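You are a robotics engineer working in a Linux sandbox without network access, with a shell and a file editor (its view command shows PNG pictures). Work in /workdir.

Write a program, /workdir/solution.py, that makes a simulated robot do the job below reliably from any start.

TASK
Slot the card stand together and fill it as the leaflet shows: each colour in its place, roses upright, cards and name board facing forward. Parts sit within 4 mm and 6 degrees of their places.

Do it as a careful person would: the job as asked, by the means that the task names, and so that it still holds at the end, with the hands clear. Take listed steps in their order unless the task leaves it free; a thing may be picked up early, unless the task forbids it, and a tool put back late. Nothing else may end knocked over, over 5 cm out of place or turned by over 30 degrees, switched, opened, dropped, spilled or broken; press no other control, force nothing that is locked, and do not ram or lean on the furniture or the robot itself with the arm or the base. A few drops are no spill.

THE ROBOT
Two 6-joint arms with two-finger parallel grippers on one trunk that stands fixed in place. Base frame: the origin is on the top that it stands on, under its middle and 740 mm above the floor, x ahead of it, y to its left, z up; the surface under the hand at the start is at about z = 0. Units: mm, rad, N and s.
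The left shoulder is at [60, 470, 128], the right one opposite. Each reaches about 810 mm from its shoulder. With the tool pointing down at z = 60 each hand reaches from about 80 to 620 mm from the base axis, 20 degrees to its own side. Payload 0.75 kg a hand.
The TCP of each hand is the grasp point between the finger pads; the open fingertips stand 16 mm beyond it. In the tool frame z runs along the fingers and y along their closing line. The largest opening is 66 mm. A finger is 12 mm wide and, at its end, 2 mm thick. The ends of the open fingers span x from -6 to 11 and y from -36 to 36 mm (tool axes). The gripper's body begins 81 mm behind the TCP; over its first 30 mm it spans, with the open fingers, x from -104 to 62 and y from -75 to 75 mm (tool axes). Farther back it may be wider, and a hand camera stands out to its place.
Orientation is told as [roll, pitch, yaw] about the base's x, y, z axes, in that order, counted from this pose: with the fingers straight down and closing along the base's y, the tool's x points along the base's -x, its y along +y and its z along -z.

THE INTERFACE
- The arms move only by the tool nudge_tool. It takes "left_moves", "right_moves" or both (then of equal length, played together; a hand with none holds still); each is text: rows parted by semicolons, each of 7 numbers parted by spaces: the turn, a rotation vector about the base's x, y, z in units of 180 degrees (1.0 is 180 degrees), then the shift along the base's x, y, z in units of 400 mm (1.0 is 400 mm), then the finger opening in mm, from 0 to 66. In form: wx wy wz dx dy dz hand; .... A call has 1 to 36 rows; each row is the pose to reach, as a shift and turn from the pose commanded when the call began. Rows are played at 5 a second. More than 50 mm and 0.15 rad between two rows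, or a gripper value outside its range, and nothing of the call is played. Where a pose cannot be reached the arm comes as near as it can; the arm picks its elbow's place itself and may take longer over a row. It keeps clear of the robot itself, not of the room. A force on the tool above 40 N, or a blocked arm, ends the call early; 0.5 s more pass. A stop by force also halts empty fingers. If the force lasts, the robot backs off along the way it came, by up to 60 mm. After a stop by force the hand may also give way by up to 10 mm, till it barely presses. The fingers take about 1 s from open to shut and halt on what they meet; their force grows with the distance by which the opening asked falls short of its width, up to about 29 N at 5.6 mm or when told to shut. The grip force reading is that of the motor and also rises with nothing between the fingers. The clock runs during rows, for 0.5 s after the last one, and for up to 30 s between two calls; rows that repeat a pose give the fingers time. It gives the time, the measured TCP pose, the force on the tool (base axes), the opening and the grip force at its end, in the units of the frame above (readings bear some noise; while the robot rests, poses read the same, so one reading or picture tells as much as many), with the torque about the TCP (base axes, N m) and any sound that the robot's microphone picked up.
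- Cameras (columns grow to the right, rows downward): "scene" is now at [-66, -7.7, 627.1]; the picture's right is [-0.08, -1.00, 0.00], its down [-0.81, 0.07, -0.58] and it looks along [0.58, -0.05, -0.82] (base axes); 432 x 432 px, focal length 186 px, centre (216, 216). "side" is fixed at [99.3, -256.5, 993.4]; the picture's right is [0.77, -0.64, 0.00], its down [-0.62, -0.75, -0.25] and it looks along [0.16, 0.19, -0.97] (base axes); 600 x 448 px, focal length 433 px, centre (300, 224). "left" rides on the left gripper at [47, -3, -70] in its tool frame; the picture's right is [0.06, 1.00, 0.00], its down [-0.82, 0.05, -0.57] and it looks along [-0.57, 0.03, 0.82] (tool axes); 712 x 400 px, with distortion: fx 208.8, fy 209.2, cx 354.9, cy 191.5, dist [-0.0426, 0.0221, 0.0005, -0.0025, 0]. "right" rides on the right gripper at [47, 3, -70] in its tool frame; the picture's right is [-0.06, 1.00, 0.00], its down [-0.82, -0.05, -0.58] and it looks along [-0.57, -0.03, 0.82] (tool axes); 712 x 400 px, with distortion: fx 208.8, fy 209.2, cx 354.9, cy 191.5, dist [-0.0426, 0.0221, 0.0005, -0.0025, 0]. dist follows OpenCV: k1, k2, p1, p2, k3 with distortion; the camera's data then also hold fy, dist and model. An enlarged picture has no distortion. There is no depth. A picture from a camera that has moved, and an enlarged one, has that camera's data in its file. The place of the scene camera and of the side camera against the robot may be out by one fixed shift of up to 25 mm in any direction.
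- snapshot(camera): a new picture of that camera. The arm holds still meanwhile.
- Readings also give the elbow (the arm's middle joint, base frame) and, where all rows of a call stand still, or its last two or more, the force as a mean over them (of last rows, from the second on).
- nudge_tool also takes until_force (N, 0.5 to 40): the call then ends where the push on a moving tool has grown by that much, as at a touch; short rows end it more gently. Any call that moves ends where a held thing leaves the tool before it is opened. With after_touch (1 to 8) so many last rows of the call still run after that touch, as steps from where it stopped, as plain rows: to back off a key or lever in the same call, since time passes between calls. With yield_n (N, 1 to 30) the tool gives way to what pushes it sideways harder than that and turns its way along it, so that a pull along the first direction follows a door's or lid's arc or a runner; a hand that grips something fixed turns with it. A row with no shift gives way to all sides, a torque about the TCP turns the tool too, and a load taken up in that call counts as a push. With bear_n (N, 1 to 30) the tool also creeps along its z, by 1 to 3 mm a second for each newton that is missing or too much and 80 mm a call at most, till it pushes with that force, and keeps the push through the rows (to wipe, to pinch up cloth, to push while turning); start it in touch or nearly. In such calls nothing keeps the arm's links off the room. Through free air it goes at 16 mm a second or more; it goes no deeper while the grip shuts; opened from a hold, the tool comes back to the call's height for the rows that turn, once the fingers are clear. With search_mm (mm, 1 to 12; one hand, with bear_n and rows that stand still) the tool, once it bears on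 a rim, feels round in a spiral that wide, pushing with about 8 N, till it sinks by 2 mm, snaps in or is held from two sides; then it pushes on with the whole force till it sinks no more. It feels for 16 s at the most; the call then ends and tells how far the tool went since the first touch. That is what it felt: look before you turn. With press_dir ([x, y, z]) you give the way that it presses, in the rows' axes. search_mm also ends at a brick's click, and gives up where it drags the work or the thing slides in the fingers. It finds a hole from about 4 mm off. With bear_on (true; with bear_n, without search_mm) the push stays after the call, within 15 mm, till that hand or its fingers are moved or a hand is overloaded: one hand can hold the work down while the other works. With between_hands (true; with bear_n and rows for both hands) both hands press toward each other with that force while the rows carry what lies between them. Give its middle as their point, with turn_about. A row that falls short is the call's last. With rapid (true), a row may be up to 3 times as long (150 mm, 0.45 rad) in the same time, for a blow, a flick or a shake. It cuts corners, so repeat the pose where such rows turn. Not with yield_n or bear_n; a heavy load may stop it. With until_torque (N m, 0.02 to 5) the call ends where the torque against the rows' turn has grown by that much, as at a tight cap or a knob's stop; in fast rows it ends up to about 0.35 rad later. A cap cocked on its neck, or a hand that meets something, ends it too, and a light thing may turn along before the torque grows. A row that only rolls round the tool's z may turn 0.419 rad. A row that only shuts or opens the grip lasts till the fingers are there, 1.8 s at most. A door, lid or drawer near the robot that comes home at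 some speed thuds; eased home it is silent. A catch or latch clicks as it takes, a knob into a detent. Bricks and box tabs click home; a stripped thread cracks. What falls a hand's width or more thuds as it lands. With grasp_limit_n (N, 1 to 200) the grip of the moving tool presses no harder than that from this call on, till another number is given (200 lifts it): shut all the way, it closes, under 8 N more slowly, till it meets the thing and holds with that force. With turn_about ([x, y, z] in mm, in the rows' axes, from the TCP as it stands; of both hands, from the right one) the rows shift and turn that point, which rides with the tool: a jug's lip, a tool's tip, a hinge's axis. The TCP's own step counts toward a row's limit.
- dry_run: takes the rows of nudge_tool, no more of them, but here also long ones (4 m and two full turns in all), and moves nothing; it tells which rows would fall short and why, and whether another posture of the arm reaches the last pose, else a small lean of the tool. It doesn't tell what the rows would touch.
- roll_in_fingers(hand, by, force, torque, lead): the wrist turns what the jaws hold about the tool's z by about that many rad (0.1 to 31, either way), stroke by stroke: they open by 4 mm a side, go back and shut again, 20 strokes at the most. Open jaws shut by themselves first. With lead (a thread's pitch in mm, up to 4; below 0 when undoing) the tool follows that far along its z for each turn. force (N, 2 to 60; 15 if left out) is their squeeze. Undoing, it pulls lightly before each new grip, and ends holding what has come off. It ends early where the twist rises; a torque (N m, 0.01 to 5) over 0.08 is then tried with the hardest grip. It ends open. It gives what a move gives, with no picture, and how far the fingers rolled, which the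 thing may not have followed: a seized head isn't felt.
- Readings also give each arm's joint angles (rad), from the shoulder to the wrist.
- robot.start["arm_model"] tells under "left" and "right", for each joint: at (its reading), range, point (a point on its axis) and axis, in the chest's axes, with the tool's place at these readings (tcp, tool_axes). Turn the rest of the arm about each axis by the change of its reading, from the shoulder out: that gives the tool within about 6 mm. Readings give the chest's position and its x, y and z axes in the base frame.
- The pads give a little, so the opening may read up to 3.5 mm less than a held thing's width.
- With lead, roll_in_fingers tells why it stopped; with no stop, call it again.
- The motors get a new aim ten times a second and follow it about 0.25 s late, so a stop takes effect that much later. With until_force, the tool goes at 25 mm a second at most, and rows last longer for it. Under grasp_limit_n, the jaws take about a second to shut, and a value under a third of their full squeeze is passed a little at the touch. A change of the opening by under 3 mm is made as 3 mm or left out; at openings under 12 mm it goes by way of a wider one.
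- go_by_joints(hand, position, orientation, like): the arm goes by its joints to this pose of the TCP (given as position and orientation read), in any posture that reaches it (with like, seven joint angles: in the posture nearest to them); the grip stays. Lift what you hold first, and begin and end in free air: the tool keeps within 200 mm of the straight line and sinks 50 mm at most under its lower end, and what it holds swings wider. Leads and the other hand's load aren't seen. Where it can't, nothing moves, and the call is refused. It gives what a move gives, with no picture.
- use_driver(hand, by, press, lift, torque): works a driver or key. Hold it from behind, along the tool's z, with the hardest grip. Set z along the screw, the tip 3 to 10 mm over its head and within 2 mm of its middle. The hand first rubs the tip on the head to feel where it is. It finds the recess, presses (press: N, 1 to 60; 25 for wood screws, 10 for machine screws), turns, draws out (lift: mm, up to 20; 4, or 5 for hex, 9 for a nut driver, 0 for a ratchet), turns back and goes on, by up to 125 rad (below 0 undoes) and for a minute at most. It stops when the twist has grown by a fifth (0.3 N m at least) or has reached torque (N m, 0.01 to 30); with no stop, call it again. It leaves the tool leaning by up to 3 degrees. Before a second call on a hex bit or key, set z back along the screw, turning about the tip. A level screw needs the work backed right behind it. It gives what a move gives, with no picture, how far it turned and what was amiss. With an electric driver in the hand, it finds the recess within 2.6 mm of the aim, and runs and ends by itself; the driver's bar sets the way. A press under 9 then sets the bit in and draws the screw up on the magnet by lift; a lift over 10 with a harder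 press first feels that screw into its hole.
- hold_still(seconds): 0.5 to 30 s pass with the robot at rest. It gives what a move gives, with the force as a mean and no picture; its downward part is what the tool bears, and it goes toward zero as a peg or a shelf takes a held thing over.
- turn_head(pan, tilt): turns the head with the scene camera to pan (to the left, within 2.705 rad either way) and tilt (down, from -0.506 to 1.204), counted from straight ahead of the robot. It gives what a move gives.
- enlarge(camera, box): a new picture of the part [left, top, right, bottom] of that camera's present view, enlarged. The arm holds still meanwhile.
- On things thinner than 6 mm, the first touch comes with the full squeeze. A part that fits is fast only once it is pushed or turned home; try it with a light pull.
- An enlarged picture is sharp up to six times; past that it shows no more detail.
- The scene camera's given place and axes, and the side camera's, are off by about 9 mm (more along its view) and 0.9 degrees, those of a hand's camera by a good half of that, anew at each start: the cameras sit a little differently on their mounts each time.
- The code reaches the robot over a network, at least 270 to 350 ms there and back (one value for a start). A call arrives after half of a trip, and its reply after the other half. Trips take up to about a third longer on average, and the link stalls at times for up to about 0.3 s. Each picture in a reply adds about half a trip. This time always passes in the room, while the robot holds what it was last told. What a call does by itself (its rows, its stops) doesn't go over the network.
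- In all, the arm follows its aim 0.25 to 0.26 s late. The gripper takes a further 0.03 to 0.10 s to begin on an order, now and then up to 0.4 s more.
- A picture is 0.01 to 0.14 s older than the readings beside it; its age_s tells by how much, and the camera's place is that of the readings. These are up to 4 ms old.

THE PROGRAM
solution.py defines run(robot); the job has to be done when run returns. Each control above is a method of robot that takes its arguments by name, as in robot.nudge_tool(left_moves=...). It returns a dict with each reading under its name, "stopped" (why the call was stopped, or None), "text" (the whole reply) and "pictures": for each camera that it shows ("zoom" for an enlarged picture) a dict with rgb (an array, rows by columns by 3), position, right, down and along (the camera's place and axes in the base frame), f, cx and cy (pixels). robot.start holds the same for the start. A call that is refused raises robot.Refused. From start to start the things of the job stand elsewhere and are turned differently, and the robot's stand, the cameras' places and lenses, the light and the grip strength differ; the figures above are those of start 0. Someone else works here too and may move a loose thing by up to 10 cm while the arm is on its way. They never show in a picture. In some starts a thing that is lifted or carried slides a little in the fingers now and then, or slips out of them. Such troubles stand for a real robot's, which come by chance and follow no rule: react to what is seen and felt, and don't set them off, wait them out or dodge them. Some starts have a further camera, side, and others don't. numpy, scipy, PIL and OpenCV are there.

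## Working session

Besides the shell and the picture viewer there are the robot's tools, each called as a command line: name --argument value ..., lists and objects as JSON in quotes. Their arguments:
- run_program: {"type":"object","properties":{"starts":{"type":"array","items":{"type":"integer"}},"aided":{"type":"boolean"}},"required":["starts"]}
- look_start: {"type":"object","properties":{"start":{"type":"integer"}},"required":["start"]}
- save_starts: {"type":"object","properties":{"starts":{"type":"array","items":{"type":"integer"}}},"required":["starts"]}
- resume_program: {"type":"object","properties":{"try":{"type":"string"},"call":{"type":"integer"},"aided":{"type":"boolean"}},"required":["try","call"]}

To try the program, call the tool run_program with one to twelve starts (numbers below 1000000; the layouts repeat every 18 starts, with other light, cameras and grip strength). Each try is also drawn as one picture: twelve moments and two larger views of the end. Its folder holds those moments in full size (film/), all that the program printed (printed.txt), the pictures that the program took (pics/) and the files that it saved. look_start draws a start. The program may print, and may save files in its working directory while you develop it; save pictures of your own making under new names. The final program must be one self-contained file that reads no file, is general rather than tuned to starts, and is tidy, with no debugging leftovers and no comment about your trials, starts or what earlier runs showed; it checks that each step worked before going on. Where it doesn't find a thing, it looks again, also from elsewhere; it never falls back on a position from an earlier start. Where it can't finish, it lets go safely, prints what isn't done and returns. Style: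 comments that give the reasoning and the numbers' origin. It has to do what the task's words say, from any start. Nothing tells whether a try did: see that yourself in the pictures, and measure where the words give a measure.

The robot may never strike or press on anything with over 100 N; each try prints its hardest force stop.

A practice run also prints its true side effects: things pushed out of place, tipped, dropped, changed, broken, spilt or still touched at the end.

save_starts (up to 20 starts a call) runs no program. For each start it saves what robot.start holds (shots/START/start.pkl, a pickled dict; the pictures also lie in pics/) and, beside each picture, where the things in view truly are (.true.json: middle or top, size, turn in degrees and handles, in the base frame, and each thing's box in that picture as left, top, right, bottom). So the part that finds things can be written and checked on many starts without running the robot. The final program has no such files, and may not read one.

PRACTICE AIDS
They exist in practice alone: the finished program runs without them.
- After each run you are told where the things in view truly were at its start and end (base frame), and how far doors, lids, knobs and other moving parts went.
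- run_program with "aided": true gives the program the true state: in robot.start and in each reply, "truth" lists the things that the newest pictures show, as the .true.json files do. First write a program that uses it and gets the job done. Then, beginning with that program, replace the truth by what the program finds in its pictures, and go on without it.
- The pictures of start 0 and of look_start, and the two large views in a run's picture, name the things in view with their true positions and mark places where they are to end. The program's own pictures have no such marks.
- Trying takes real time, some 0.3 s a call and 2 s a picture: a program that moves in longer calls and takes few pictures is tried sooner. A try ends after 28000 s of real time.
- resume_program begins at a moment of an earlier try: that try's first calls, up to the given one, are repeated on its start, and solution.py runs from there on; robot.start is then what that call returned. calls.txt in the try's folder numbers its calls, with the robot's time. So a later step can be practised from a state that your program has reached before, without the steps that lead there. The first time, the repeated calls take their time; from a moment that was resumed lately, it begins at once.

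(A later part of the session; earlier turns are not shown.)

run_program --starts '[19,20,24,26,27,28,29,33]'

```text
start 19: the program ran to its end; ended at 1202 s after 611 calls; force stops 0; side effects: none; picture: runs/018_start19/film.png
truly, at the start (base frame, mm): card stand base middle [369.0, -80.0, 10.0], turned -178.0 degrees; stepped side panel middle [508.0, 138.0, 64.0], turned -157.0 degrees; stepped side panel middle [548.0, 155.0, 64.0], turned -157.0 degrees; card ledge middle [198.0, -284.0, 15.0], turned -86.0 degrees; card ledge middle [291.0, -292.0, 15.0], turned -93.0 degrees; card ledge middle [360.0, -298.0, 15.0], turned -100.0 degrees; name board middle [425.0, -324.0, 21.0], turned -89.0 degrees; back rail middle [467.0, -324.0, 25.0], turned -89.0 degrees; greeting card middle [296.0, 128.0, 50.0], turned -81.0 degrees; greeting card middle [339.0, 244.0, 50.0], turned -81.0 degrees; greeting card middle [232.0, 119.0, 50.0], turned -81.0 degrees; greeting card middle [351.0, 137.0, 50.0], turned -81.0 degrees; greeting card middle [216.0, 225.0, 50.0], turned -81.0 degrees; greeting card middle [280.0, 235.0, 50.0], turned -81.0 degrees; wide slotted block middle [286.0, 181.0, 10.0], turned -81.0 degrees; short slotted block middle [528.0, 147.0, 8.0], turned -67.0 degrees
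truly, at the end (base frame, mm): card stand base middle [369.0, -80.0, 10.0], turned -177.0 degrees; stepped side panel middle [299.0, -83.0, 65.0], turned -177.0 degrees; stepped side panel middle [439.0, -77.0, 65.0], turned -177.0 degrees; card ledge middle [368.0, -78.0, 68.0], turned 3.0 degrees; card ledge middle [370.0, -110.0, 98.0], turned 3.0 degrees; card ledge middle [367.0, -45.0, 38.0], turned 2.0 degrees; name board middle [366.0, -22.0, 36.0], turned -177.0 degrees; back rail middle [371.0, -135.0, 114.0], turned -177.0 degrees; greeting card middle [417.0, -43.0, 80.0], turned -177.0 degrees; greeting card middle [318.0, -45.0, 80.0], turned -178.0 degrees; greeting card middle [418.0, -76.0, 110.0], turned -177.0 degrees; greeting card middle [318.0, -80.0, 110.0], turned -177.0 degrees; greeting card middle [419.0, -108.0, 140.0], turned -178.0 degrees; greeting card middle [319.0, -114.0, 140.0], turned -177.0 degrees; long locking wedge middle [294.0, 435.0, 11.0], turned -90.0 degrees; letterpress chase middle [319.0, 600.0, 10.0], turned -90.0 degrees
left panel 1 [ 0.6  0.   0.  -0.4 -1.1 -0.5]
right panel 1 [-0.1  0.6  0.4 -0.3 -0.1  0. ]
back rail 1 [-0.7  1.3  0.1  0.4 -0.  -0.1]
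front ledge 1 [ 0.3  0.9 -0.2  0.6 -0.  -0.2]
middle ledge 1 [-0.2  1.1 -0.   0.5 -0.  -0. ]
back ledge 1 [ 0.   1.2  0.2  0.1 -0.  -0. ]
name board 1 [ 0.   0.5  0.2  0.5  0.  -0.1]
purple card 1 [ 1.2  0.5  0.3 -0.  -0.   0. ]
red card 1 [ 0.9  0.7  0.2 -2.2 -0.1  0.2]
blue card 1 [ 0.7  1.   0.7 -1.4 -0.  -0.1]
SETBACK green card Failed('the green card and the stand are not seen where they should be')
SETBACK green card Failed('the green card and the stand are not seen where they should be')
green card 1 [ 0.3  1.   0.6  0.1  0.1 -0. ]
pink card 1 [ 0.6  1.2 -0.4 -0.   0.   0.1]
yellow card 1 [-0.5  0.6  0.1  2.9  0.1 -0.3]

start 20: the program ran to its end; ended at 1291 s after 661 calls; force stops 0; side effects: none; picture: runs/018_start20/film.png
truly, at the start (base frame, mm): card stand base middle [284.0, -82.0, 10.0], turned 7.0 degrees; stepped side panel middle [351.0, 136.0, 64.0], turned 179.0 degrees; stepped side panel middle [395.0, 135.0, 64.0], turned 179.0 degrees; card ledge middle [443.0, -74.0, 15.0], turned -95.0 degrees; card ledge middle [290.0, -314.0, 15.0], turned 110.0 degrees; card ledge middle [24.0, -200.0, 15.0], turned -33.0 degrees; name board middle [392.0, -366.0, 21.0], turned -73.0 degrees; back rail middle [432.0, -354.0, 25.0], turned -73.0 degrees; greeting card middle [231.0, 141.0, 50.0], turned -84.0 degrees; greeting card middle [280.0, 255.0, 50.0], turned -84.0 degrees; greeting card middle [167.0, 135.0, 50.0], turned -84.0 degrees; greeting card middle [286.0, 147.0, 50.0], turned -84.0 degrees; greeting card middle [156.0, 243.0, 50.0], turned -84.0 degrees; greeting card middle [221.0, 249.0, 50.0], turned -84.0 degrees; short slotted block middle [373.0, 136.0, 8.0], turned -91.0 degrees; wide slotted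 block middle [223.0, 195.0, 10.0], turned -84.0 degrees
truly, at the end (base frame, mm): card stand base middle [284.0, -82.0, 10.0], turned 7.0 degrees; stepped side panel middle [214.0, -91.0, 65.0], turned -173.0 degrees; stepped side panel middle [353.0, -73.0, 65.0], turned -173.0 degrees; card ledge middle [287.0, -112.0, 98.0], turned 7.0 degrees; card ledge middle [279.0, -47.0, 38.0], turned -173.0 degrees; card ledge middle [283.0, -80.0, 68.0], turned 7.0 degrees; name board middle [276.0, -24.0, 36.0], turned -173.0 degrees; back rail middle [290.0, -137.0, 114.0], turned -173.0 degrees; greeting card middle [328.0, -41.0, 80.0], turned -173.0 degrees; greeting card middle [229.0, -55.0, 80.0], turned -173.0 degrees; greeting card middle [332.0, -74.0, 110.0], turned -173.0 degrees; greeting card middle [233.0, -87.0, 110.0], turned -172.0 degrees; greeting card middle [336.0, -106.0, 140.0], turned -173.0 degrees; greeting card middle [238.0, -121.0, 140.0], turned -173.0 degrees; long locking wedge middle [244.0, 485.0, 11.0], turned -90.0 degrees; long spacing bar middle [309.0, 445.0, 8.0], turned -88.0 degrees
left panel 3 [-0.4 -0.   0.2 -0.2  0.1  0.2]
right panel 2 [ 0.  -0.2  0.2 -0.3 -0.1 -0.2]
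back rail 1 [ 0.1  1.   0.1  0.4  0.2 -0.1]
front ledge 1 [ 0.4  0.2 -0.2  0.4 -0.1 -0.1]
middle ledge 1 [-0.1  1.2 -0.1  0.5 -0.  -0. ]
back ledge 1 [ 0.3  1.6 -0.   0.3  0.  -0.2]
name board 1 [ 0.2  0.5  0.2  0.7  0.  -0.1]
purple card 1 [ 0.8  1.7  0.4  0.4  0.1 -0.2]
red card 1 [ 0.6  1.3 -0.2 -1.1  0.   0. ]
blue card 1 [ 0.9  1.4  0.1 -0.9  0.2 -0.1]
green card 1 [ 0.1  1.3 -0.7 -0.4  0.2 -0.2]
SETBACK green card Failed('the green card does not sit right')
green card 1 [ 0.7  1.4  0.9 -0.6  0.4 -0.3]
SETBACK pink card Blocked('no free way')
pink card 1 [ 1.   0.6  0.1  0.7 -0.   0. ]
yellow card 1 [ 0.   0.8 -0.2 -2.6  0.2 -0.2]

start 24: the program ran to its end; ended at 253 s after 112 calls; force stops 0; side effects: none; picture: runs/018_start24/film.png
truly, at the start (base frame, mm): card stand base middle [205.0, -41.0, 10.0], turned -11.0 degrees; stepped side panel middle [507.0, 269.0, 64.0], turned 148.0 degrees; stepped side panel middle [545.0, 246.0, 64.0], turned 148.0 degrees; card ledge middle [161.0, -272.0, 15.0], turned 27.0 degrees; card ledge middle [289.0, -330.0, 15.0], turned 91.0 degrees; card ledge middle [357.0, -310.0, 15.0], turned -82.0 degrees; name board middle [430.0, -295.0, 21.0], turned -85.0 degrees; back rail middle [472.0, -291.0, 25.0], turned -85.0 degrees; greeting card middle [314.0, 235.0, 50.0], turned -60.0 degrees; greeting card middle [313.0, 359.0, 50.0], turned -60.0 degrees; greeting card middle [258.0, 203.0, 50.0], turned -60.0 degrees; greeting card middle [362.0, 262.0, 50.0], turned -60.0 degrees; greeting card middle [204.0, 297.0, 50.0], turned -60.0 degrees; greeting card middle [260.0, 329.0, 50.0], turned -60.0 degrees; low slotted block middle [451.0, -293.0, 7.0], turned -85.0 degrees;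 wide slotted block middle [285.0, 281.0, 10.0], turned -60.0 degrees
truly, at the end (base frame, mm): card stand base middle [205.0, -41.0, 10.0], turned -11.0 degrees; stepped side panel middle [524.0, 342.0, 20.0], turned -21.0 degrees; stepped side panel middle [136.0, -28.0, 65.0], turned -11.0 degrees; card ledge middle [161.0, -272.0, 15.0], turned 27.0 degrees; card ledge middle [289.0, -330.0, 15.0], turned 91.0 degrees; card ledge middle [357.0, -310.0, 15.0], turned -82.0 degrees; name board middle [430.0, -295.0, 21.0], turned -85.0 degrees; back rail middle [472.0, -291.0, 25.0], turned -85.0 degrees; greeting card middle [314.0, 235.0, 50.0], turned -60.0 degrees; greeting card middle [313.0, 359.0, 50.0], turned -60.0 degrees; greeting card middle [258.0, 203.0, 50.0], turned -60.0 degrees; greeting card middle [360.0, 262.0, 50.0], turned -60.0 degrees; greeting card middle [204.0, 297.0, 50.0], turned -60.0 degrees; greeting card middle [260.0, 329.0, 50.0], turned -60.0 degrees; low slotted block middle [451.0, -293.0, 7.0], turned -85.0 degrees; card stand leaflet middle [635.0, -165.0, 133.0], turned -85.0 degrees
left panel 1 [ 0.1 -0.   0.1 -0.6 -0.1 -0. ]
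SETBACK right panel Failed('the right panel and the stand are not seen where they should be')
SETBACK right panel Failed('the right panel and the stand are not seen where they should be')
SETBACK right panel Stopped('stopped in row 20 (left hand): the held thing left the tool; the commanded pose is now the measured one')
CRASH Stopped('stopped in row 20 (left hand): the held thing left the tool; the commanded pose is now the measured one')

start 26: the program ran to its end; ended at 1037 s after 567 calls; force stops 0; side effects: none; picture: runs/018_start26/film.png
truly, at the start (base frame, mm): card stand base middle [193.0, -51.0, 10.0], turned 4.0 degrees; stepped side panel middle [506.0, 192.0, 64.0], turned -165.0 degrees; stepped side panel middle [549.0, 203.0, 64.0], turned -165.0 degrees; card ledge middle [176.0, -271.0, 15.0], turned -14.0 degrees; card ledge middle [312.0, -265.0, 15.0], turned -90.0 degrees; card ledge middle [372.0, -322.0, 15.0], turned 86.0 degrees; name board middle [428.0, -265.0, 21.0], turned -90.0 degrees; back rail middle [470.0, -265.0, 25.0], turned -90.0 degrees; greeting card middle [217.0, 136.0, 50.0], turned -122.0 degrees; greeting card middle [325.0, 196.0, 50.0], turned -122.0 degrees; greeting card middle [162.0, 170.0, 50.0], turned -122.0 degrees; greeting card middle [264.0, 107.0, 50.0], turned -122.0 degrees; greeting card middle [219.0, 262.0, 50.0], turned -122.0 degrees; greeting card middle [274.0, 228.0, 50.0], turned -122.0 degrees; wide slotted block middle [244.0, 183.0, 10.0], turned -122.0 degrees; short slotted block middle [528.0, 198.0, 8.0], turned -75.0 degrees
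truly, at the end (base frame, mm): card stand base middle [193.0, -51.0, 10.0], turned 4.0 degrees; stepped side panel middle [123.0, -55.0, 65.0], turned -176.0 degrees; stepped side panel middle [263.0, -46.0, 65.0], turned -176.0 degrees; card ledge middle [193.0, -48.0, 68.0], turned 4.0 degrees; card ledge middle [195.0, -81.0, 98.0], turned 4.0 degrees; card ledge middle [191.0, -15.0, 38.0], turned -176.0 degrees; name board middle [189.0, 8.0, 36.0], turned -176.0 degrees; back rail middle [197.0, -106.0, 114.0], turned -176.0 degrees; greeting card middle [241.0, -10.0, 80.0], turned -176.0 degrees; greeting card middle [142.0, -19.0, 80.0], turned -176.0 degrees; greeting card middle [243.0, -43.0, 110.0], turned -176.0 degrees; greeting card middle [143.0, -51.0, 110.0], turned -176.0 degrees; greeting card middle [244.0, -77.0, 140.0], turned -176.0 degrees; greeting card middle [145.0, -82.0, 140.0], turned -176.0 degrees; long locking wedge middle [294.0, 535.0, 11.0], turned -90.0 degrees; short locking wedge middle [294.0, 450.0, 11.0], turned -90.0 degrees
left panel 1 [-0.2 -0.   0.2 -0.1 -0.1 -0.2]
right panel 2 [-0.1 -0.2  0.  -0.2  0.  -0.2]
back rail 1 [-0.3  0.9 -0.   0.2 -0.1  0.1]
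front ledge 1 [-0.2  0.5 -0.1  0.1  0.  -0.1]
middle ledge 1 [-0.1  1.  -0.   0.2 -0.1 -0.1]
back ledge 2 [ 0.3  1.5  0.1  0.1 -0.1 -0.1]
name board 1 [ 0.3  0.4  0.2  0.9 -0.1 -0.2]
purple card 1 [ 1.   1.4  0.3  1.  -0.  -0. ]
red card 1 [-0.2  2.  -0.   3.2 -0.1 -0.1]
blue card 1 [-0.2  1.1  0.5  2.9  0.1  0.2]
green card 1 [ 0.1  1.4  0.3  0.2  0.  -0.1]
pink card 1 [-0.2  0.5 -0.   2.6  0.   0.2]
yellow card 1 [-0.7  0.5 -0.4 -1.5 -0.  -0.1]

start 27: the program ran to its end; ended at 1103 s after 590 calls; force stops 0; side effects: none; picture: runs/018_start27/film.png
truly, at the start (base frame, mm): card stand base middle [274.0, -32.0, 10.0], turned 175.0 degrees; stepped side panel middle [525.0, 195.0, 64.0], turned -166.0 degrees; stepped side panel middle [568.0, 206.0, 64.0], turned -166.0 degrees; card ledge middle [127.0, -243.0, 15.0], turned 90.0 degrees; card ledge middle [298.0, -276.0, 15.0], turned -84.0 degrees; card ledge middle [387.0, -264.0, 15.0], turned -84.0 degrees; name board middle [448.0, -272.0, 21.0], turned -83.0 degrees; back rail middle [490.0, -266.0, 25.0], turned -83.0 degrees; greeting card middle [246.0, 208.0, 50.0], turned -63.0 degrees; greeting card middle [252.0, 332.0, 50.0], turned -63.0 degrees; greeting card middle [188.0, 179.0, 50.0], turned -63.0 degrees; greeting card middle [296.0, 233.0, 50.0], turned -63.0 degrees; greeting card middle [140.0, 276.0, 50.0], turned -63.0 degrees; greeting card middle [198.0, 305.0, 50.0], turned -63.0 degrees; low slotted block middle [469.0, -269.0, 7.0], turned -83.0 degrees; wide slotted block middle [220.0, 255.0, 10.0], turned -63.0 degrees
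truly, at the end (base frame, mm): card stand base middle [274.0, -32.0, 10.0], turned 175.0 degrees; stepped side panel middle [344.0, -39.0, 65.0], turned 175.0 degrees; stepped side panel middle [204.0, -26.0, 65.0], turned 175.0 degrees; card ledge middle [272.0, -62.0, 98.0], turned 175.0 degrees; card ledge middle [274.0, -29.0, 68.0], turned -5.0 degrees; card ledge middle [277.0, 3.0, 38.0], turned -5.0 degrees; name board middle [279.0, 26.0, 36.0], turned 175.0 degrees; back rail middle [269.0, -87.0, 114.0], turned 175.0 degrees; greeting card middle [327.0, -1.0, 80.0], turned 174.0 degrees; greeting card middle [227.0, 5.0, 80.0], turned 175.0 degrees; greeting card middle [324.0, -35.0, 110.0], turned 175.0 degrees; greeting card middle [224.0, -25.0, 110.0], turned 175.0 degrees; greeting card middle [320.0, -69.0, 140.0], turned 175.0 degrees; greeting card middle [221.0, -55.0, 140.0], turned 175.0 degrees; long locking wedge middle [294.0, 535.0, 11.0], turned -90.0 degrees; short locking wedge middle [294.0, 450.0, 11.0], turned -90.0 degrees
left panel 1 [ 0.   0.4  0.5 -0.1  0.  -0. ]
right panel 1 [ 0.   0.4  0.1 -0.5 -0.2 -0.1]
back rail 1 [-0.3  1.2  0.1  0.1 -0.   0. ]
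front ledge 1 [0.4 0.8 0.1 0.  0.  0. ]
middle ledge 1 [ 0.5  1.1  0.1  0.3  0.  -0.1]
back ledge 1 [-0.   1.4  0.2  0.1  0.  -0.1]
name board 1 [ 0.2  0.5  0.4  0.3  0.  -0.1]
purple card 1 [ 0.8  1.3  0.2 -2.8  0.2  0. ]
red card 1 [0.1 2.2 0.2 3.4 0.2 0. ]
blue card 1 [ 0.9  1.1  0.   0.1  0.1 -0.1]
SETBACK blue card Failed('the blue card does not sit right')
blue card 1 [ 0.5  0.5 -0.7 -2.2 -0.1  0.4]
green card 1 [ 0.7  0.9 -0.1 -0.1  0.1 -0.2]
pink card 1 [ 0.5  1.  -0.2 -0.8  0.1 -0.5]
yellow card 1 [ 0.8  0.2  0.4 -3.9 -0.1 -0.1]

start 28: the program ran to its end; ended at 1163 s after 614 calls; force stops 0; side effects: none; picture: runs/018_start28/film.png
truly, at the start (base frame, mm): card stand base middle [338.0, -60.0, 10.0], turned 167.0 degrees; stepped side panel middle [469.0, 151.0, 64.0], turned -170.0 degrees; stepped side panel middle [512.0, 158.0, 64.0], turned -170.0 degrees; card ledge middle [220.0, -332.0, 15.0], turned -88.0 degrees; card ledge middle [28.0, -202.0, 15.0], turned -102.0 degrees; card ledge middle [284.0, -315.0, 15.0], turned -86.0 degrees; name board middle [376.0, -344.0, 21.0], turned -108.0 degrees; back rail middle [416.0, -357.0, 25.0], turned -108.0 degrees; greeting card middle [257.0, 150.0, 50.0], turned -95.0 degrees; greeting card middle [326.0, 252.0, 50.0], turned -95.0 degrees; greeting card middle [193.0, 155.0, 50.0], turned -95.0 degrees; greeting card middle [312.0, 145.0, 50.0], turned -95.0 degrees; greeting card middle [202.0, 263.0, 50.0], turned -95.0 degrees; greeting card middle [267.0, 257.0, 50.0], turned -95.0 degrees; wide slotted block middle [259.0, 204.0, 10.0], turned -95.0 degrees; short slotted block middle [490.0, 155.0, 8.0], turned -80.0 degrees
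truly, at the end (base frame, mm): card stand base middle [338.0, -60.0, 10.0], turned 167.0 degrees; stepped side panel middle [269.0, -44.0, 65.0], turned 167.0 degrees; stepped side panel middle [406.0, -77.0, 65.0], turned 167.0 degrees; card ledge middle [338.0, -58.0, 68.0], turned -14.0 degrees; card ledge middle [330.0, -90.0, 98.0], turned -14.0 degrees; card ledge middle [346.0, -25.0, 38.0], turned -13.0 degrees; name board middle [351.0, -3.0, 36.0], turned 167.0 degrees; back rail middle [325.0, -114.0, 114.0], turned 167.0 degrees; greeting card middle [394.0, -37.0, 80.0], turned 167.0 degrees; greeting card middle [297.0, -15.0, 80.0], turned 167.0 degrees; greeting card middle [386.0, -70.0, 110.0], turned 166.0 degrees; greeting card middle [289.0, -44.0, 110.0], turned 166.0 degrees; greeting card middle [378.0, -103.0, 140.0], turned 167.0 degrees; greeting card middle [281.0, -77.0, 140.0], turned 166.0 degrees; long locking wedge middle [244.0, 485.0, 11.0], turned -90.0 degrees; long spacing bar middle [309.0, 445.0, 8.0], turned -88.0 degrees
left panel 3 [-0.4 -0.3 -0.1 -0.4 -0.2  0.2]
right panel 1 [-0.1  0.   0.  -0.5 -0.2 -0. ]
back rail 2 [0.  1.2 0.4 0.3 0.  0.2]
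SETBACK front ledge Stopped('stopped in row 8 (right hand): the held thing left the tool; the commanded pose is now the measured one')
front ledge 1 [ 0.2  0.7 -0.1  0.3  0.   0.1]
middle ledge 1 [0.2 0.9 0.1 0.2 0.  0. ]
back ledge 1 [ 0.1  1.6  0.1  0.2  0.  -0. ]
name board 1 [ 0.4  0.9  0.   1.  -0.  -0.1]
purple card 1 [ 0.9  1.6  0.7 -1.5  0.1  0.2]
red card 1 [0.9 1.  0.4 0.3 0.  0. ]
blue card 1 [ 1.2  1.6  0.4 -1.1 -0.  -0.1]
green card 1 [ 0.9  1.   0.4  2.1  0.  -0.1]
pink card 1 [0.6 0.9 0.6 1.7 0.2 0.1]
yellow card 1 [ 0.2  0.7  0.1 -1.   0.1  0. ]

start 29: the program ran to its end; ended at 1321 s after 676 calls; force stops 0; side effects: none; picture: runs/018_start29/film.png
truly, at the start (base frame, mm): card stand base middle [236.0, -2.0, 10.0], turned -155.0 degrees; stepped side panel middle [385.0, 268.0, 64.0], turned -179.0 degrees; stepped side panel middle [429.0, 269.0, 64.0], turned -179.0 degrees; card ledge middle [135.0, -276.0, 15.0], turned -87.0 degrees; card ledge middle [192.0, -244.0, 15.0], turned -94.0 degrees; card ledge middle [280.0, -298.0, 15.0], turned -84.0 degrees; name board middle [380.0, -292.0, 21.0], turned -101.0 degrees; back rail middle [421.0, -300.0, 25.0], turned -101.0 degrees; greeting card middle [268.0, 216.0, 50.0], turned -78.0 degrees; greeting card middle [305.0, 334.0, 50.0], turned -78.0 degrees; greeting card middle [205.0, 203.0, 50.0], turned -78.0 degrees; greeting card middle [322.0, 228.0, 50.0], turned -78.0 degrees; greeting card middle [183.0, 309.0, 50.0], turned -78.0 degrees; greeting card middle [246.0, 322.0, 50.0], turned -78.0 degrees; wide slotted block middle [255.0, 269.0, 10.0], turned -78.0 degrees; short slotted block middle [407.0, 269.0, 8.0], turned -89.0 degrees
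truly, at the end (base frame, mm): card stand base middle [237.0, -4.0, 10.0], turned -155.0 degrees; stepped side panel middle [173.0, -34.0, 65.0], turned -155.0 degrees; stepped side panel middle [300.0, 25.0, 65.0], turned -155.0 degrees; card ledge middle [236.0, -1.0, 68.0], turned 25.0 degrees; card ledge middle [249.0, -32.0, 98.0], turned 25.0 degrees; card ledge middle [222.0, 28.0, 38.0], turned 25.0 degrees; name board middle [212.0, 49.0, 36.0], turned -155.0 degrees; back rail middle [260.0, -54.0, 114.0], turned -155.0 degrees; greeting card middle [266.0, 51.0, 80.0], turned -155.0 degrees; greeting card middle [177.0, 9.0, 80.0], turned -155.0 degrees; greeting card middle [281.0, 20.0, 110.0], turned -155.0 degrees; greeting card middle [190.0, -21.0, 110.0], turned -155.0 degrees; greeting card middle [294.0, -11.0, 140.0], turned -155.0 degrees; greeting card middle [204.0, -55.0, 140.0], turned -155.0 degrees; long spacing bar middle [309.0, 495.0, 8.0], turned -88.0 degrees; long locking wedge middle [244.0, 535.0, 11.0], turned -90.0 degrees
left panel 1 [-0.   0.3 -0.2 -0.5 -0.5  0.3]
right panel 2 [-0.2  0.2  0.1 -0.2  0.7 -0.1]
back rail 1 [-0.4  0.9 -0.2  0.1 -0.1 -0.3]
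front ledge 1 [ 0.7  0.9 -0.   0.3 -0.  -0.2]
middle ledge 1 [-0.   0.6  0.1 -0.3 -0.   0. ]
back ledge 1 [ 0.2  1.2  0.1  0.1 -0.  -0. ]
name board 1 [ 0.4  0.6  0.3  0.4 -0.  -0.1]
purple card 1 [ 0.9  1.   0.2  1.2  0.1 -0. ]
SETBACK red card Failed('the red is not where it was')
red card 1 [ 0.9  1.   0.3 -2.7 -0.   0.1]
blue card 1 [ 0.5  0.6 -2.2 -0.9 -0.7 -0.1]
SETBACK blue card Failed('the blue card does not sit right')
blue card 2 [-0.5  0.8  0.2  1.3  0.1 -0.2]
green card 2 [-0.6  0.8  0.6  1.9 -0.2  0.1]
pink card 1 [ 0.4  0.3 -0.7  2.5 -0.   0.2]
yellow card 1 [-0.8  0.7  0.1  1.5 -0.3  0.2]

start 33: the program ran to its end; ended at 478 s after 238 calls; force stops 1, the hardest at 48 N; side effects: fair ledge1 is still touched; picture: runs/018_start33/film.png
truly, at the start (base frame, mm): card stand base middle [265.0, -94.0, 10.0], turned -14.0 degrees; stepped side panel middle [433.0, 116.0, 64.0], turned 172.0 degrees; stepped side panel middle [476.0, 110.0, 64.0], turned 172.0 degrees; card ledge middle [220.0, -491.0, 15.0], turned -120.0 degrees; card ledge middle [320.0, -374.0, 15.0], turned -86.0 degrees; card ledge middle [374.0, -363.0, 15.0], turned -89.0 degrees; name board middle [425.0, -373.0, 21.0], turned -99.0 degrees; back rail middle [467.0, -380.0, 25.0], turned -99.0 degrees; greeting card middle [247.0, 107.0, 50.0], turned -115.0 degrees; greeting card middle [347.0, 180.0, 50.0], turned -115.0 degrees; greeting card middle [188.0, 135.0, 50.0], turned -115.0 degrees; greeting card middle [297.0, 84.0, 50.0], turned -115.0 degrees; greeting card middle [233.0, 233.0, 50.0], turned -115.0 degrees; greeting card middle [292.0, 205.0, 50.0], turned -115.0 degrees; short slotted block middle [455.0, 113.0, 8.0], turned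 -98.0 degrees; wide slotted block middle [267.0, 157.0, 10.0], turned -115.0 degrees
truly, at the end (base frame, mm): card stand base middle [265.0, -94.0, 10.0], turned -14.0 degrees; stepped side panel middle [197.0, -77.0, 65.0], turned 166.0 degrees; stepped side panel middle [333.0, -110.0, 65.0], turned 166.0 degrees; card ledge middle [208.0, -486.0, 15.0], turned -120.0 degrees; card ledge middle [288.0, -428.0, 15.0], turned -87.0 degrees; card ledge middle [374.0, -363.0, 15.0], turned -89.0 degrees; name board middle [423.0, -373.0, 21.0], turned -99.0 degrees; back rail middle [253.0, -148.0, 114.0], turned 166.0 degrees; greeting card middle [247.0, 107.0, 50.0], turned -115.0 degrees; greeting card middle [347.0, 180.0, 50.0], turned -115.0 degrees; greeting card middle [188.0, 135.0, 50.0], turned -115.0 degrees; greeting card middle [297.0, 84.0, 50.0], turned -115.0 degrees; greeting card middle [233.0, 233.0, 50.0], turned -115.0 degrees; greeting card middle [292.0, 205.0, 50.0], turned -115.0 degrees; low slotted block middle [444.0, -376.0, 7.0], turned -99.0 degrees; long locking wedge middle [294.0, 435.0, 11.0], turned -90.0 degrees
left panel 2 [-0.1  0.3  0.4 -0.3 -0.1 -0. ]
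right panel 1 [ 0.  -0.  -0.  -0.8 -0.1 -0.2]
back rail 1 [-0.5  1.2  0.1  0.3  0.2 -0. ]
SETBACK front ledge Stopped('stopped in row 10 (right hand): the force on the tool passed its limit at 48 N (the readings are from after the stop); the commanded pose is 
SETBACK front ledge Failed('the fingers did not close on the ledge')
SETBACK front ledge Failed('the fingers did not close on the ledge')
CRASH Failed('the fingers did not close on the ledge')
```

View /workdir/runs/018_start26/film.png

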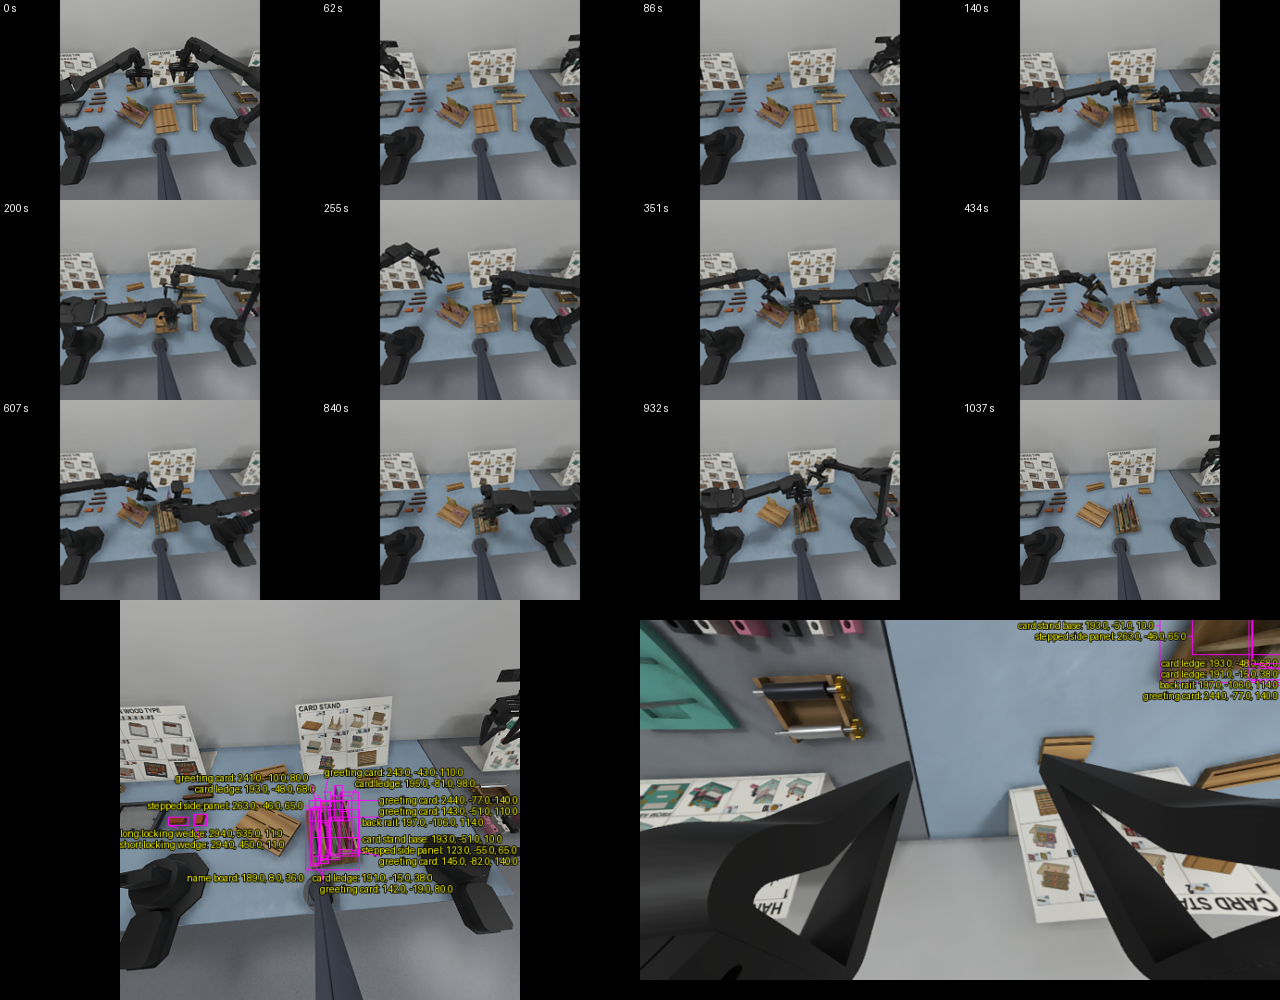

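```bash
cd /workdir/runs; awk '/===== front ledge/{p=1} p' 018_start33/log.txt | grep -v creep | cut -c1-200 | head -90
```

```text
===== front ledge r 0.0 0/21/0 33.010517883
 fit 104 pre board  1.00/50 name b 1.00/7 ledge 0.91/21 ledge 0.95/55 *ledge 1.00/80
 moved [-0.17  1.44  0.    0.    0.    0.01]
  dip across 3.36 along [9.33 9.66] joints [ -2.79  20.32  16.47  -8.14 -29.1    9.24] way [ 1  1  1  1 -1  1] sag [ -1.52   2.74   1.5    6.29 -18.65  -5.99]
  dip across 2.97 along [9.79 9.88] joints [  2.62  25.48  11.85   2.95 -21.93   0.88] way [ 1  1  1  1 -1  1] sag [ -4.03  21.03  16.33  -1.04 -44.85   2.33]
STOPPED time: 312.1
left_position: [230.9, -17.2, 255.0]
left_orientation: [-0.005, -0.756, -1.41]
left_force: [0.6, -0.3, 0.6]
left_torque: [-0.04, -0.06, 0.03]
left_width: 65.5
left_grip_force: 0.0
left_joint angles: [1.168, 0.08, 0.0, 1.564, 0.244, 0.773, -0.354]
left_elbow: [92.9, 393.0, 422.0]
right_position: [322.8, -378.9, 46.3]
right_orientation: [0.007, -0.025, -1.501]
right_force: [-1.0, -0.2, 7.9]
right_torque: [0.05, 0.07, -0.01]
right_width: 43.9
right_grip_force: 0.0
right_joint angles: [0.351, -0.058, 0.0, 2.293, -0.031, 0.908, 1.871]
right_elbow: [100.2, -455.9, 431.0]
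right joints allow a turn about the tool's z of: [1.047, -4.887]
chest position: [0.0, 0.1, 127.9]
chest axes: [[1.0, 0.0, 0.0001], [0.0, 1.0, -0.0001], [-0.0001, 0.0001, 1.0]]
head pan, tilt: [-0.286, 1.089]
stops so far: 1, the hardest at 48 N
stopped in row 10 (right hand): the force on the tool passed its limit at 48 N (the readings are from after the stop); the commanded pose is now the measured one
SETBACK Stopped('stopped in row 10 (right hand): the force on the tool passed its limit at 48 N (the readings are from after the stop); the commanded pose is now the measured one')
CHECKPOINT 169 front ledge t 312.1 wall 450
  try base [266. -93.] 166 -> [266.26 -92.77 166.02] 0.97
  try card block [269. 159.] 65 -> [269.03 158.54  64.98] 0.93
  try panel block [457. 113.] 171 -> [456.12 113.69 171.57] 0.96
  try board block [ 445. -376.] -99 -> [ 444.13 -376.71  -99.06] 0.92
  try ledge [ 220. -490.] 59 -> [ 219.24 -490.24   59.73] 0.94
  try ledge [ 375. -363.] 90 -> [ 374.45 -363.46   90.96] 0.94
  try ledge [ 321. -374.] 93 -> [ 310.34 -388.35   93.78] 0.58
  try ledge [ 312. -432.] 93 -> [ 312.8  -425.93   93.77] 0.96
  try leaflet [ 542. -233.] -95 -> [ 541.74 -232.95  -95.32] 0.72
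  try leaflet [ 532. -264.] -94 -> [ 541.73 -232.97  -95.31] 0.78
  try leaflet [ 536. -224.] -98 -> [ 541.72 -233.01  -95.35] 0.72
  try leaflet [ 540. -196.] -98 -> [ 541.73 -232.95  -95.35] 0.71
  try leaflet [ 544. -156.] -98 -> [ 547.36 -174.12  -95.26] 0.5
  try leaflet [ 524. -300.] -94 -> [ 535.84 -300.27  -95.19] 0.45
   print green -1.0 -0.36 88 0.5
   print green -1.0 -0.36 88 0.49
   print green -1.0 -0.36 88 0.5
   print green -1.0 -0.36 88 0.51
   print pink -1.0 -0.38 88 0.47
   print pink -1.0 -0.38 88 0.47
   print pink -1.0 -0.38 88 0.5
   print pink -1.0 -0.38 88 0.51
   print yellow -1.0 -0.42 88 0.94
   print yellow -1.0 -0.42 73 0.93
   print yellow -1.0 -0.42 88 0.94
   print yellow -1.0 -0.42 88 0.94
   print red -1.0 -0.35 88 0.94
   print red -1.0 -0.35 88 0.95
   print red -1.0 -0.35 88 0.93
   print red -1.0 -0.35 88 0.92
   print name board -1.0 -0.65 366 0.7
   print name board -1.0 -0.65 366 0.63
===== front ledge r 0.1 0/21/10 45.524218975
 fit 106 pre *ledge 1.00/59 ledge 0.99/56
 moved [-0.64 -0.01 -0.11  0.01 -0.   -0.05]
  dip across 11.41 along [3.07 4.16] joints [ -3.79  16.65   1.76  -5.73 -62.94   7.21] way [-1  1  1 -1 -1  1] sag [  2.85  11.92  60.   -19.32 -60.    27.61]
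  dip across 12.73 along [3.04 4.57] joints [ -4.83  11.94   4.97  -1.45 -73.49  -1.36] way [-1  1  1 -1 -1  1] sag [ -0.56  26.91  60.   -24.48 -60.    34.1 ]
  dip across 13.64 along [2.63 4.52] joints [  0.66   0.54  11.49  -2.56 -83.37  -0.48] way [-1  1  1 -1 -1  1] sag [ -4.92  37.65  60.   -25.78 -60.    32.87]
  dip across 13.41 along [2.64 4.44] joints [  3.26   4.71   9.14   1.2  -78.92   5.4 ] way [-1  1  1 -1 -1  1] sag [ -4.32  38.14  60.   -28.08 -60.    32.44]
  dip across 14.33 along [2.6  4.52] joints [  1.63   2.7    9.98  -1.58 -84.51   0.04] way [-1  1  1 -1 -1  1] sag [ -1.39  42.38  60.   -27.   -60.    37.3 ]
 fit 107 at *ledge 1.00/25 ledge 1.00/12
 grasp miss [ 9.62  8.06 -3.41 -2.98  3.03 -0.05]
  dip across 13.07 along [5.37 7.29] joints [  2.76   5.12  19.77  -2.97 -95.85  -1.28] way [-1  1  1 -1 -1  1] sag [ -1.39  42.38  60.   -27.   -60.    37.3 ]
  dip across 13.57 along [5.91 8.1 ] joints [  -6.72    6.24   20.43    3.11 -102.01   -1.68] way [-1  1  1 -1 -1  1] sag [  1.09  46.99  60.   -29.68 -60.    36.15]
  dip across 14.31 along [6.25 8.63] joints [  -2.12    0.59   25.75    0.03 -111.68   -0.86] way [-1  1  1 -1 -1  1] sag [ -4.96  52.6   60.   -26.87 -60.    34.63]
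  dip across 14.17 along [6.42 8.72] joints [   4.53    0.54   27.13   -1.37 -111.31    1.72] way [-1  1  1 -1 -1  1] sag [ -6.87  53.14  60.   -26.84 -60.    33.86]
  dip across 13.51 along [6.96 9.14] joints [   2.87    3.49   27.24   -1.83 -110.24    5.83] way [-1  1  1 -1 -1  1] sag [ -2.79  53.63  60.   -28.08 -60.    35.41]
 fit 108 at *ledge 1.00/25 ledge 0.97/9
 grasp miss [10.93  7.37 -7.65 -3.32  3.31 -0.27]
  dip across 13.88 along [ 8.46 10.66] joints [   3.17    7.13   30.69   -4.66 -119.39    7.38] way [-1  1  1 -1 -1  1] sag [ -2.79  53.63  60.   -28.08 -60.    35.41]
  dip across 14.03 along [ 8.15 10.66] joints [  -1.72   -0.53   34.05   -1.6  -124.03    2.09] way [-1  1  1 -1 -1  1] sag [  0.06  60.    60.   -32.27 -60.    42.05]
  dip across 14.47 along [ 8.63 11.23] joints [  -0.28    3.26   33.77    2.69 -125.84   -2.75] way [-1  1  1 -1 -1  1] sag [ -1.49  59.53  60.   -33.71 -60.    43.93]
  dip across 13.79 along [ 8.34 10.86] joints [  -3.63    1.54   33.44    0.89 -122.86   -0.63] way [-1  1  1 -1 -1  1] sag [ -1.74  60.    60.   -31.29 -60.    41.45]
  dip across 14.17 along [ 9.01 11.48] joints [   5.49    2.76   36.07   -0.92 -126.69    4.9 ] way [-1  1  1 -1 -1  1] sag [ -5.01  60.    60.   -30.49 -60.    40.88]
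 fit 109 at *ledge 1.00/25 ledge 1.00/9
 grasp miss [12.05  8.43 -9.78 -3.66  3.68  0.39]
 width 0.0
SETBACK Failed('the fingers did not close on the ledge')
CHECKPOINT 204 front ledge t 397.8 wall 546
  try base [266. -93.] 166 -> [266.29 -92.89 166.03] 0.97
```

```bash
cd /workdir/runs; ls 018_start26/film; python3 - <<'E'
import cv2,numpy as np
ims=[]
for k in (26,19,27,29):
    im=cv2.imread('018_start%d/film.png'%k)[600:,120:520]
    m=(im[...,0]>200)&(im[...,1]<80)&(im[...,2]>200);m[:,:120]=0;y,x=np.nonzero(m);cy,cx=int(np.median(y)),int(np.median(x))
    ims.append(cv2.resize(im[cy-65:cy+65,cx-55:cx+55],None,fx=3.6,fy=3.6,interpolation=cv2.INTER_CUBIC))
cv2.imwrite('/tmp/v.png',np.hstack(ims))
E
```

```text
00_0s.png
01_62s.png
02_86s.png
03_140s.png
04_200s.png
05_255s.png
06_351s.png
07_434s.png
08_607s.png
09_840s.png
10_932s.png
11_1037s.png
```

View /tmp/v.png

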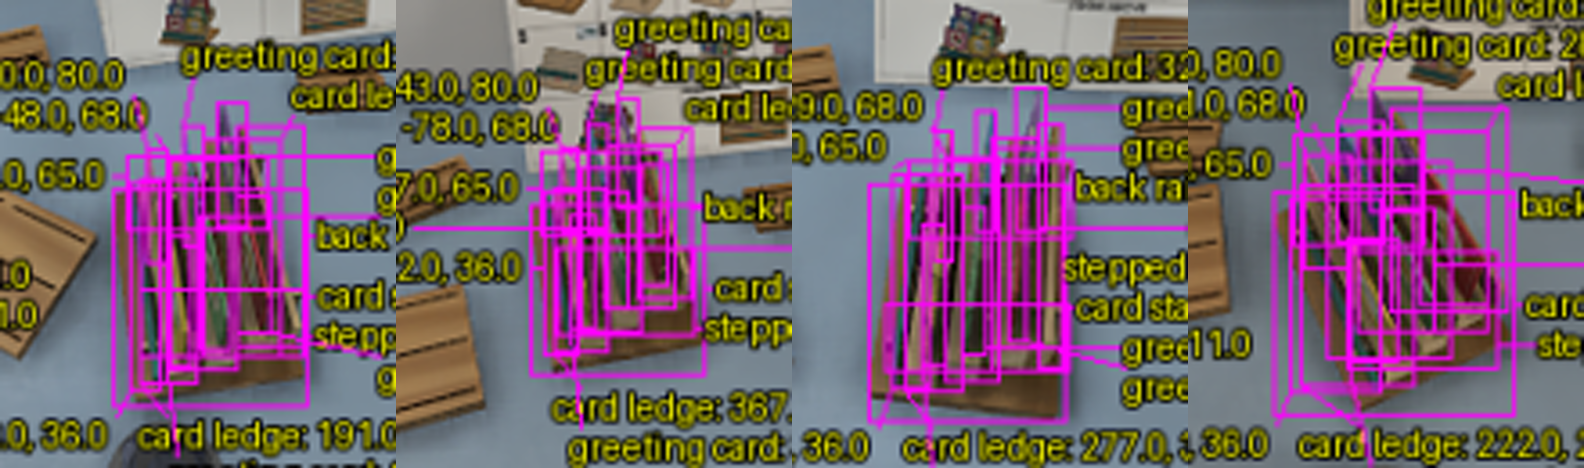

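```bash
cd /workdir/runs; F='creep|dip across|  try |   print|^left_|^right_(tor|joint|elb|ori|grip)|chest|head pan|joints allow'; awk '/===== right panel/{p=1} p' 018_start24/log.txt | grep -Ev "$F" | cut -c1-230 | head -48; echo; awk '/===== front ledge/{p=1} p' 018_start28/log.txt | grep -Ev 'creep|dip across|   print|^left_|^right_(tor|joint|elb|ori|grip)|chest|head pan|joints allow' | cut -c1-200 | head -32
```

```text
===== right panel l 0.5 20/62/0 27.567353293
 fit 46 pre panel  0.93/37 *panel 0.85/136 green 0.92/6
 moved [ 0.39 -1.28 -0.01  0.17  0.   -0.5 ]
 fit 47 at panel  0.90/15 *panel 0.65/67 green 1.00/1
 grasp miss [ 0.8  -0.47 -0.41 -0.01  0.3   0.34]
 width 5.0
 fit 48 held panel 0.81/73
 in hand [-1.26  0.11 -2.14 -0.62  0.15 -0.46] 5.0
 watch 15 [0.88 0.98 1.48]
 fit 51 above panel 0.16/131 base 0.72/56 panel 0.78/87
 fit 54 above loose panel 0.20/120 base 0.72/55 panel 0.78/87
  misses [ 9.66  2.73 43.94  8.18  2.69 40.77] tilt [-1.29 -1.08  0.62] in hand [-0.1  -0.14 -0.13 -0.12  1.34  0.15] base [208.28 -41.79 -11.05] F [0.1 6.4 7.6] 4.8
SETBACK Failed('the right panel and the stand are not seen where they should be')
CHECKPOINT 92 right panel t 190.7 wall 283
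===== right panel l 0.1 19/60/-1 42.861231309
 watch 14 [0.89 1.04 1.87]
 fit 57 above panel 0.23/120 base 0.72/56 panel 0.79/87
 fit 60 above loose panel 0.24/139 base 0.74/56 panel 0.81/89
  misses [ 9.03  2.56 44.01  6.73  2.54 43.18] tilt [-0.33 -1.13  0.95] in hand [ 0.38 -0.2  -1.44  0.06  0.45 -0.39] base [208.25 -41.9  -11.07] F [0.3 5.  9.5] 4.8
SETBACK Failed('the right panel and the stand are not seen where they should be')
CHECKPOINT 110 right panel t 244.0 wall 372
STOPPED time: 252.5
right_position: [346.8, -111.9, 107.2]
right_force: [-1.0, -1.3, 0.2]
right_width: 66.0
stopped in row 20 (left hand): the held thing left the tool; the commanded pose is now the measured one
SETBACK Stopped('stopped in row 20 (left hand): the held thing left the tool; the commanded pose is now the measured one')
Traceback (most recent call last):
  File "solution.py", line 2073, in run
    else: Job(Counted(robot)).work()
          ~~~~~~~~~~~~~~~~~~~~~~~~^^
  File "solution.py", line 1991, in work
    self.recover()
    ~~~~~~~~~~~~^^
  File "solution.py", line 1969, in recover
    self.search(self.kit.roots)
    ~~~~~~~~~~~^^^^^^^^^^^^^^^^
  File "solution.py", line 1625, in search
    self.park()
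    ~~~~~~~~~^^
  File "solution.py", line 1601, in park
    self.go(arm, parked(arm))
    ~~~~~~~^^^^^^^^^^^^^^^^^^
  File "solution.py", line 1597, in go
    self.cell.travel(arm, path)
    ~~~~~~~~~~~~~~~~^^^^^^^^^^^
  File "solution.py", line 946, in travel
    self.follow(arm, postures)

===== front ledge r 0.0 0/21/0 38.298685819
 fit 133 pre board  1.00/45 name b 0.83/36 *ledge 1.00/63 ledge 0.95/54
 moved [-0.73  1.05 -0.    0.    0.   -0.06]
 fit 134 at board  1.00/12 name b 0.41/14 *ledge 0.99/41 ledge 0.75/25
 grasp miss [-0.13 -0.76  0.87  0.03  0.19  0.06]
 width 25.5
STOPPED time: 384.5
right_position: [283.8, -318.3, 96.6]
right_force: [-0.6, 0.3, 0.4]
right_width: 0.0
stopped in row 8 (right hand): the held thing left the tool; the commanded pose is now the measured one
SETBACK Stopped('stopped in row 8 (right hand): the held thing left the tool; the commanded pose is now the measured one')
CHECKPOINT 206 front ledge t 384.5 wall 540
LOST ledge [ 282.5  -312.12   61.59    0.2     0.24   93.8 ]
  try base [336. -57.] 166 -> [336.21 -56.62 166.92] 0.97
  try card block [257. 207.] 85 -> [256.55 206.55  85.31] 0.93
  try panel block [488. 157.] -169 -> [ 486.22  158.09 -169.74] 0.96
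  try board block [ 394. -347.] -108 -> [ 393.06 -346.86 -108.46] 0.95
  try ledge [ 288. -316.] 92 -> [ 285.63 -311.64   93.35] 0.98
  try ledge [ 220. -330.] 92 -> [ 219.61 -329.56   92.45] 0.96
  try ledge [  26. -201.] 78 -> [  26.5  -200.66   77.96] 0.92
  try leaflet [ 489. -185.] -90 -> [ 489.37 -185.34  -90.58] 0.74
  try leaflet [ 480. -192.] -90 -> [ 489.36 -185.33  -90.58] 0.7
  try leaflet [ 480. -224.] -90 -> [ 489.34 -185.39  -90.58] 0.7
  try leaflet [ 564. -120.] -118 -> [ 563.08 -112.37 -118.37] 0.23
  try leaflet [ 480. -256.] -90 -> [ 488.9  -255.48  -90.52] 0.37
  try leaflet [ 632. -116.] -58 -> [ 623.82 -119.89  -58.2 ] 0.14
===== front ledge r 0.0 0/21/0 52.152726059
 fit 136 pre board  1.00/45 name b 0.78/36 *ledge 0.98/80 ledge 0.89/57
 moved [-0.16  0.69 -0.   -0.   -0.   -0.07]
 fit 137 at board  0.98/12 name b 0.53/17 *ledge 0.99/44 ledge 0.79/25
 grasp miss [-1.18  0.45  0.02 -0.25  0.34  0.06]
```

```bash
cd /workdir; cat dev/tile.py; python3 dev/tile.py runs/018_start24 48 49 50 51; grep -n "" runs/018_start24/calls.txt | sed -n '78,113p' | awk '{printf "%s %s %s | ", $1,$2,$4}'
```

```text
import cv2,numpy as np,sys,glob
# usage: tile.py dir n1 n2 ... -> /tmp/v.png
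d=sys.argv[1];fs=[glob.glob('%s/fit/%03d_*'%(d,int(n)))[0] for n in sys.argv[2:]]
a=[cv2.imread(f) for f in fs];h=max(x.shape[0] for x in a);w=max(x.shape[1] for x in a)
a=[cv2.copyMakeBorder(x,0,h-x.shape[0],0,w-x.shape[1],0) for x in a]
for x,f in zip(a,fs): cv2.putText(x,f.split('/')[-1][:-4],(4,14),0,.5,(255,255,0),1)
if len(a)%2 and len(a)>1: a.append(a[0]*0)
cv2.imwrite('/tmp/v.png',np.vstack([np.hstack(a[i:i+2]) for i in range(0,len(a),2)]))
78:78 157.6 nudge_tool | 79:79 157.9 enlarge | 80:80 159.8 nudge_tool | 81:81 161.8 nudge_tool | 82:82 162.1 enlarge | 83:83 167.1 nudge_tool | 84:84 170.9 nudge_tool | 85:85 175.8 nudge_tool | 86:86 180.7 nudge_tool | 87:87 182.3 nudge_tool | 88:88 187.3 nudge_tool | 89:89 190.7 nudge_tool | 90:90 191.0 enlarge | 91:91 191.4 enlarge | 92:92 191.9 enlarge | 93:93 193.6 nudge_tool | 94:94 198.4 nudge_tool | 95:95 202.2 nudge_tool | 96:96 207.1 nudge_tool | 97:97 210.5 nudge_tool | 98:98 210.8 enlarge | 99:99 211.2 enlarge | 100:100 211.6 enlarge | 101:101 212.1 enlarge | 102:102 212.5 enlarge | 103:103 213.0 enlarge | 104:104 231.8 nudge_tool | 105:105 235.6 nudge_tool | 106:106 240.6 nudge_tool | 107:107 244.0 nudge_tool | 108:108 244.3 enlarge | 109:109 244.7 enlarge | 110:110 245.2 enlarge | 111:111 247.1 nudge_tool | 112:112 252.5 nudge_tool | 
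```

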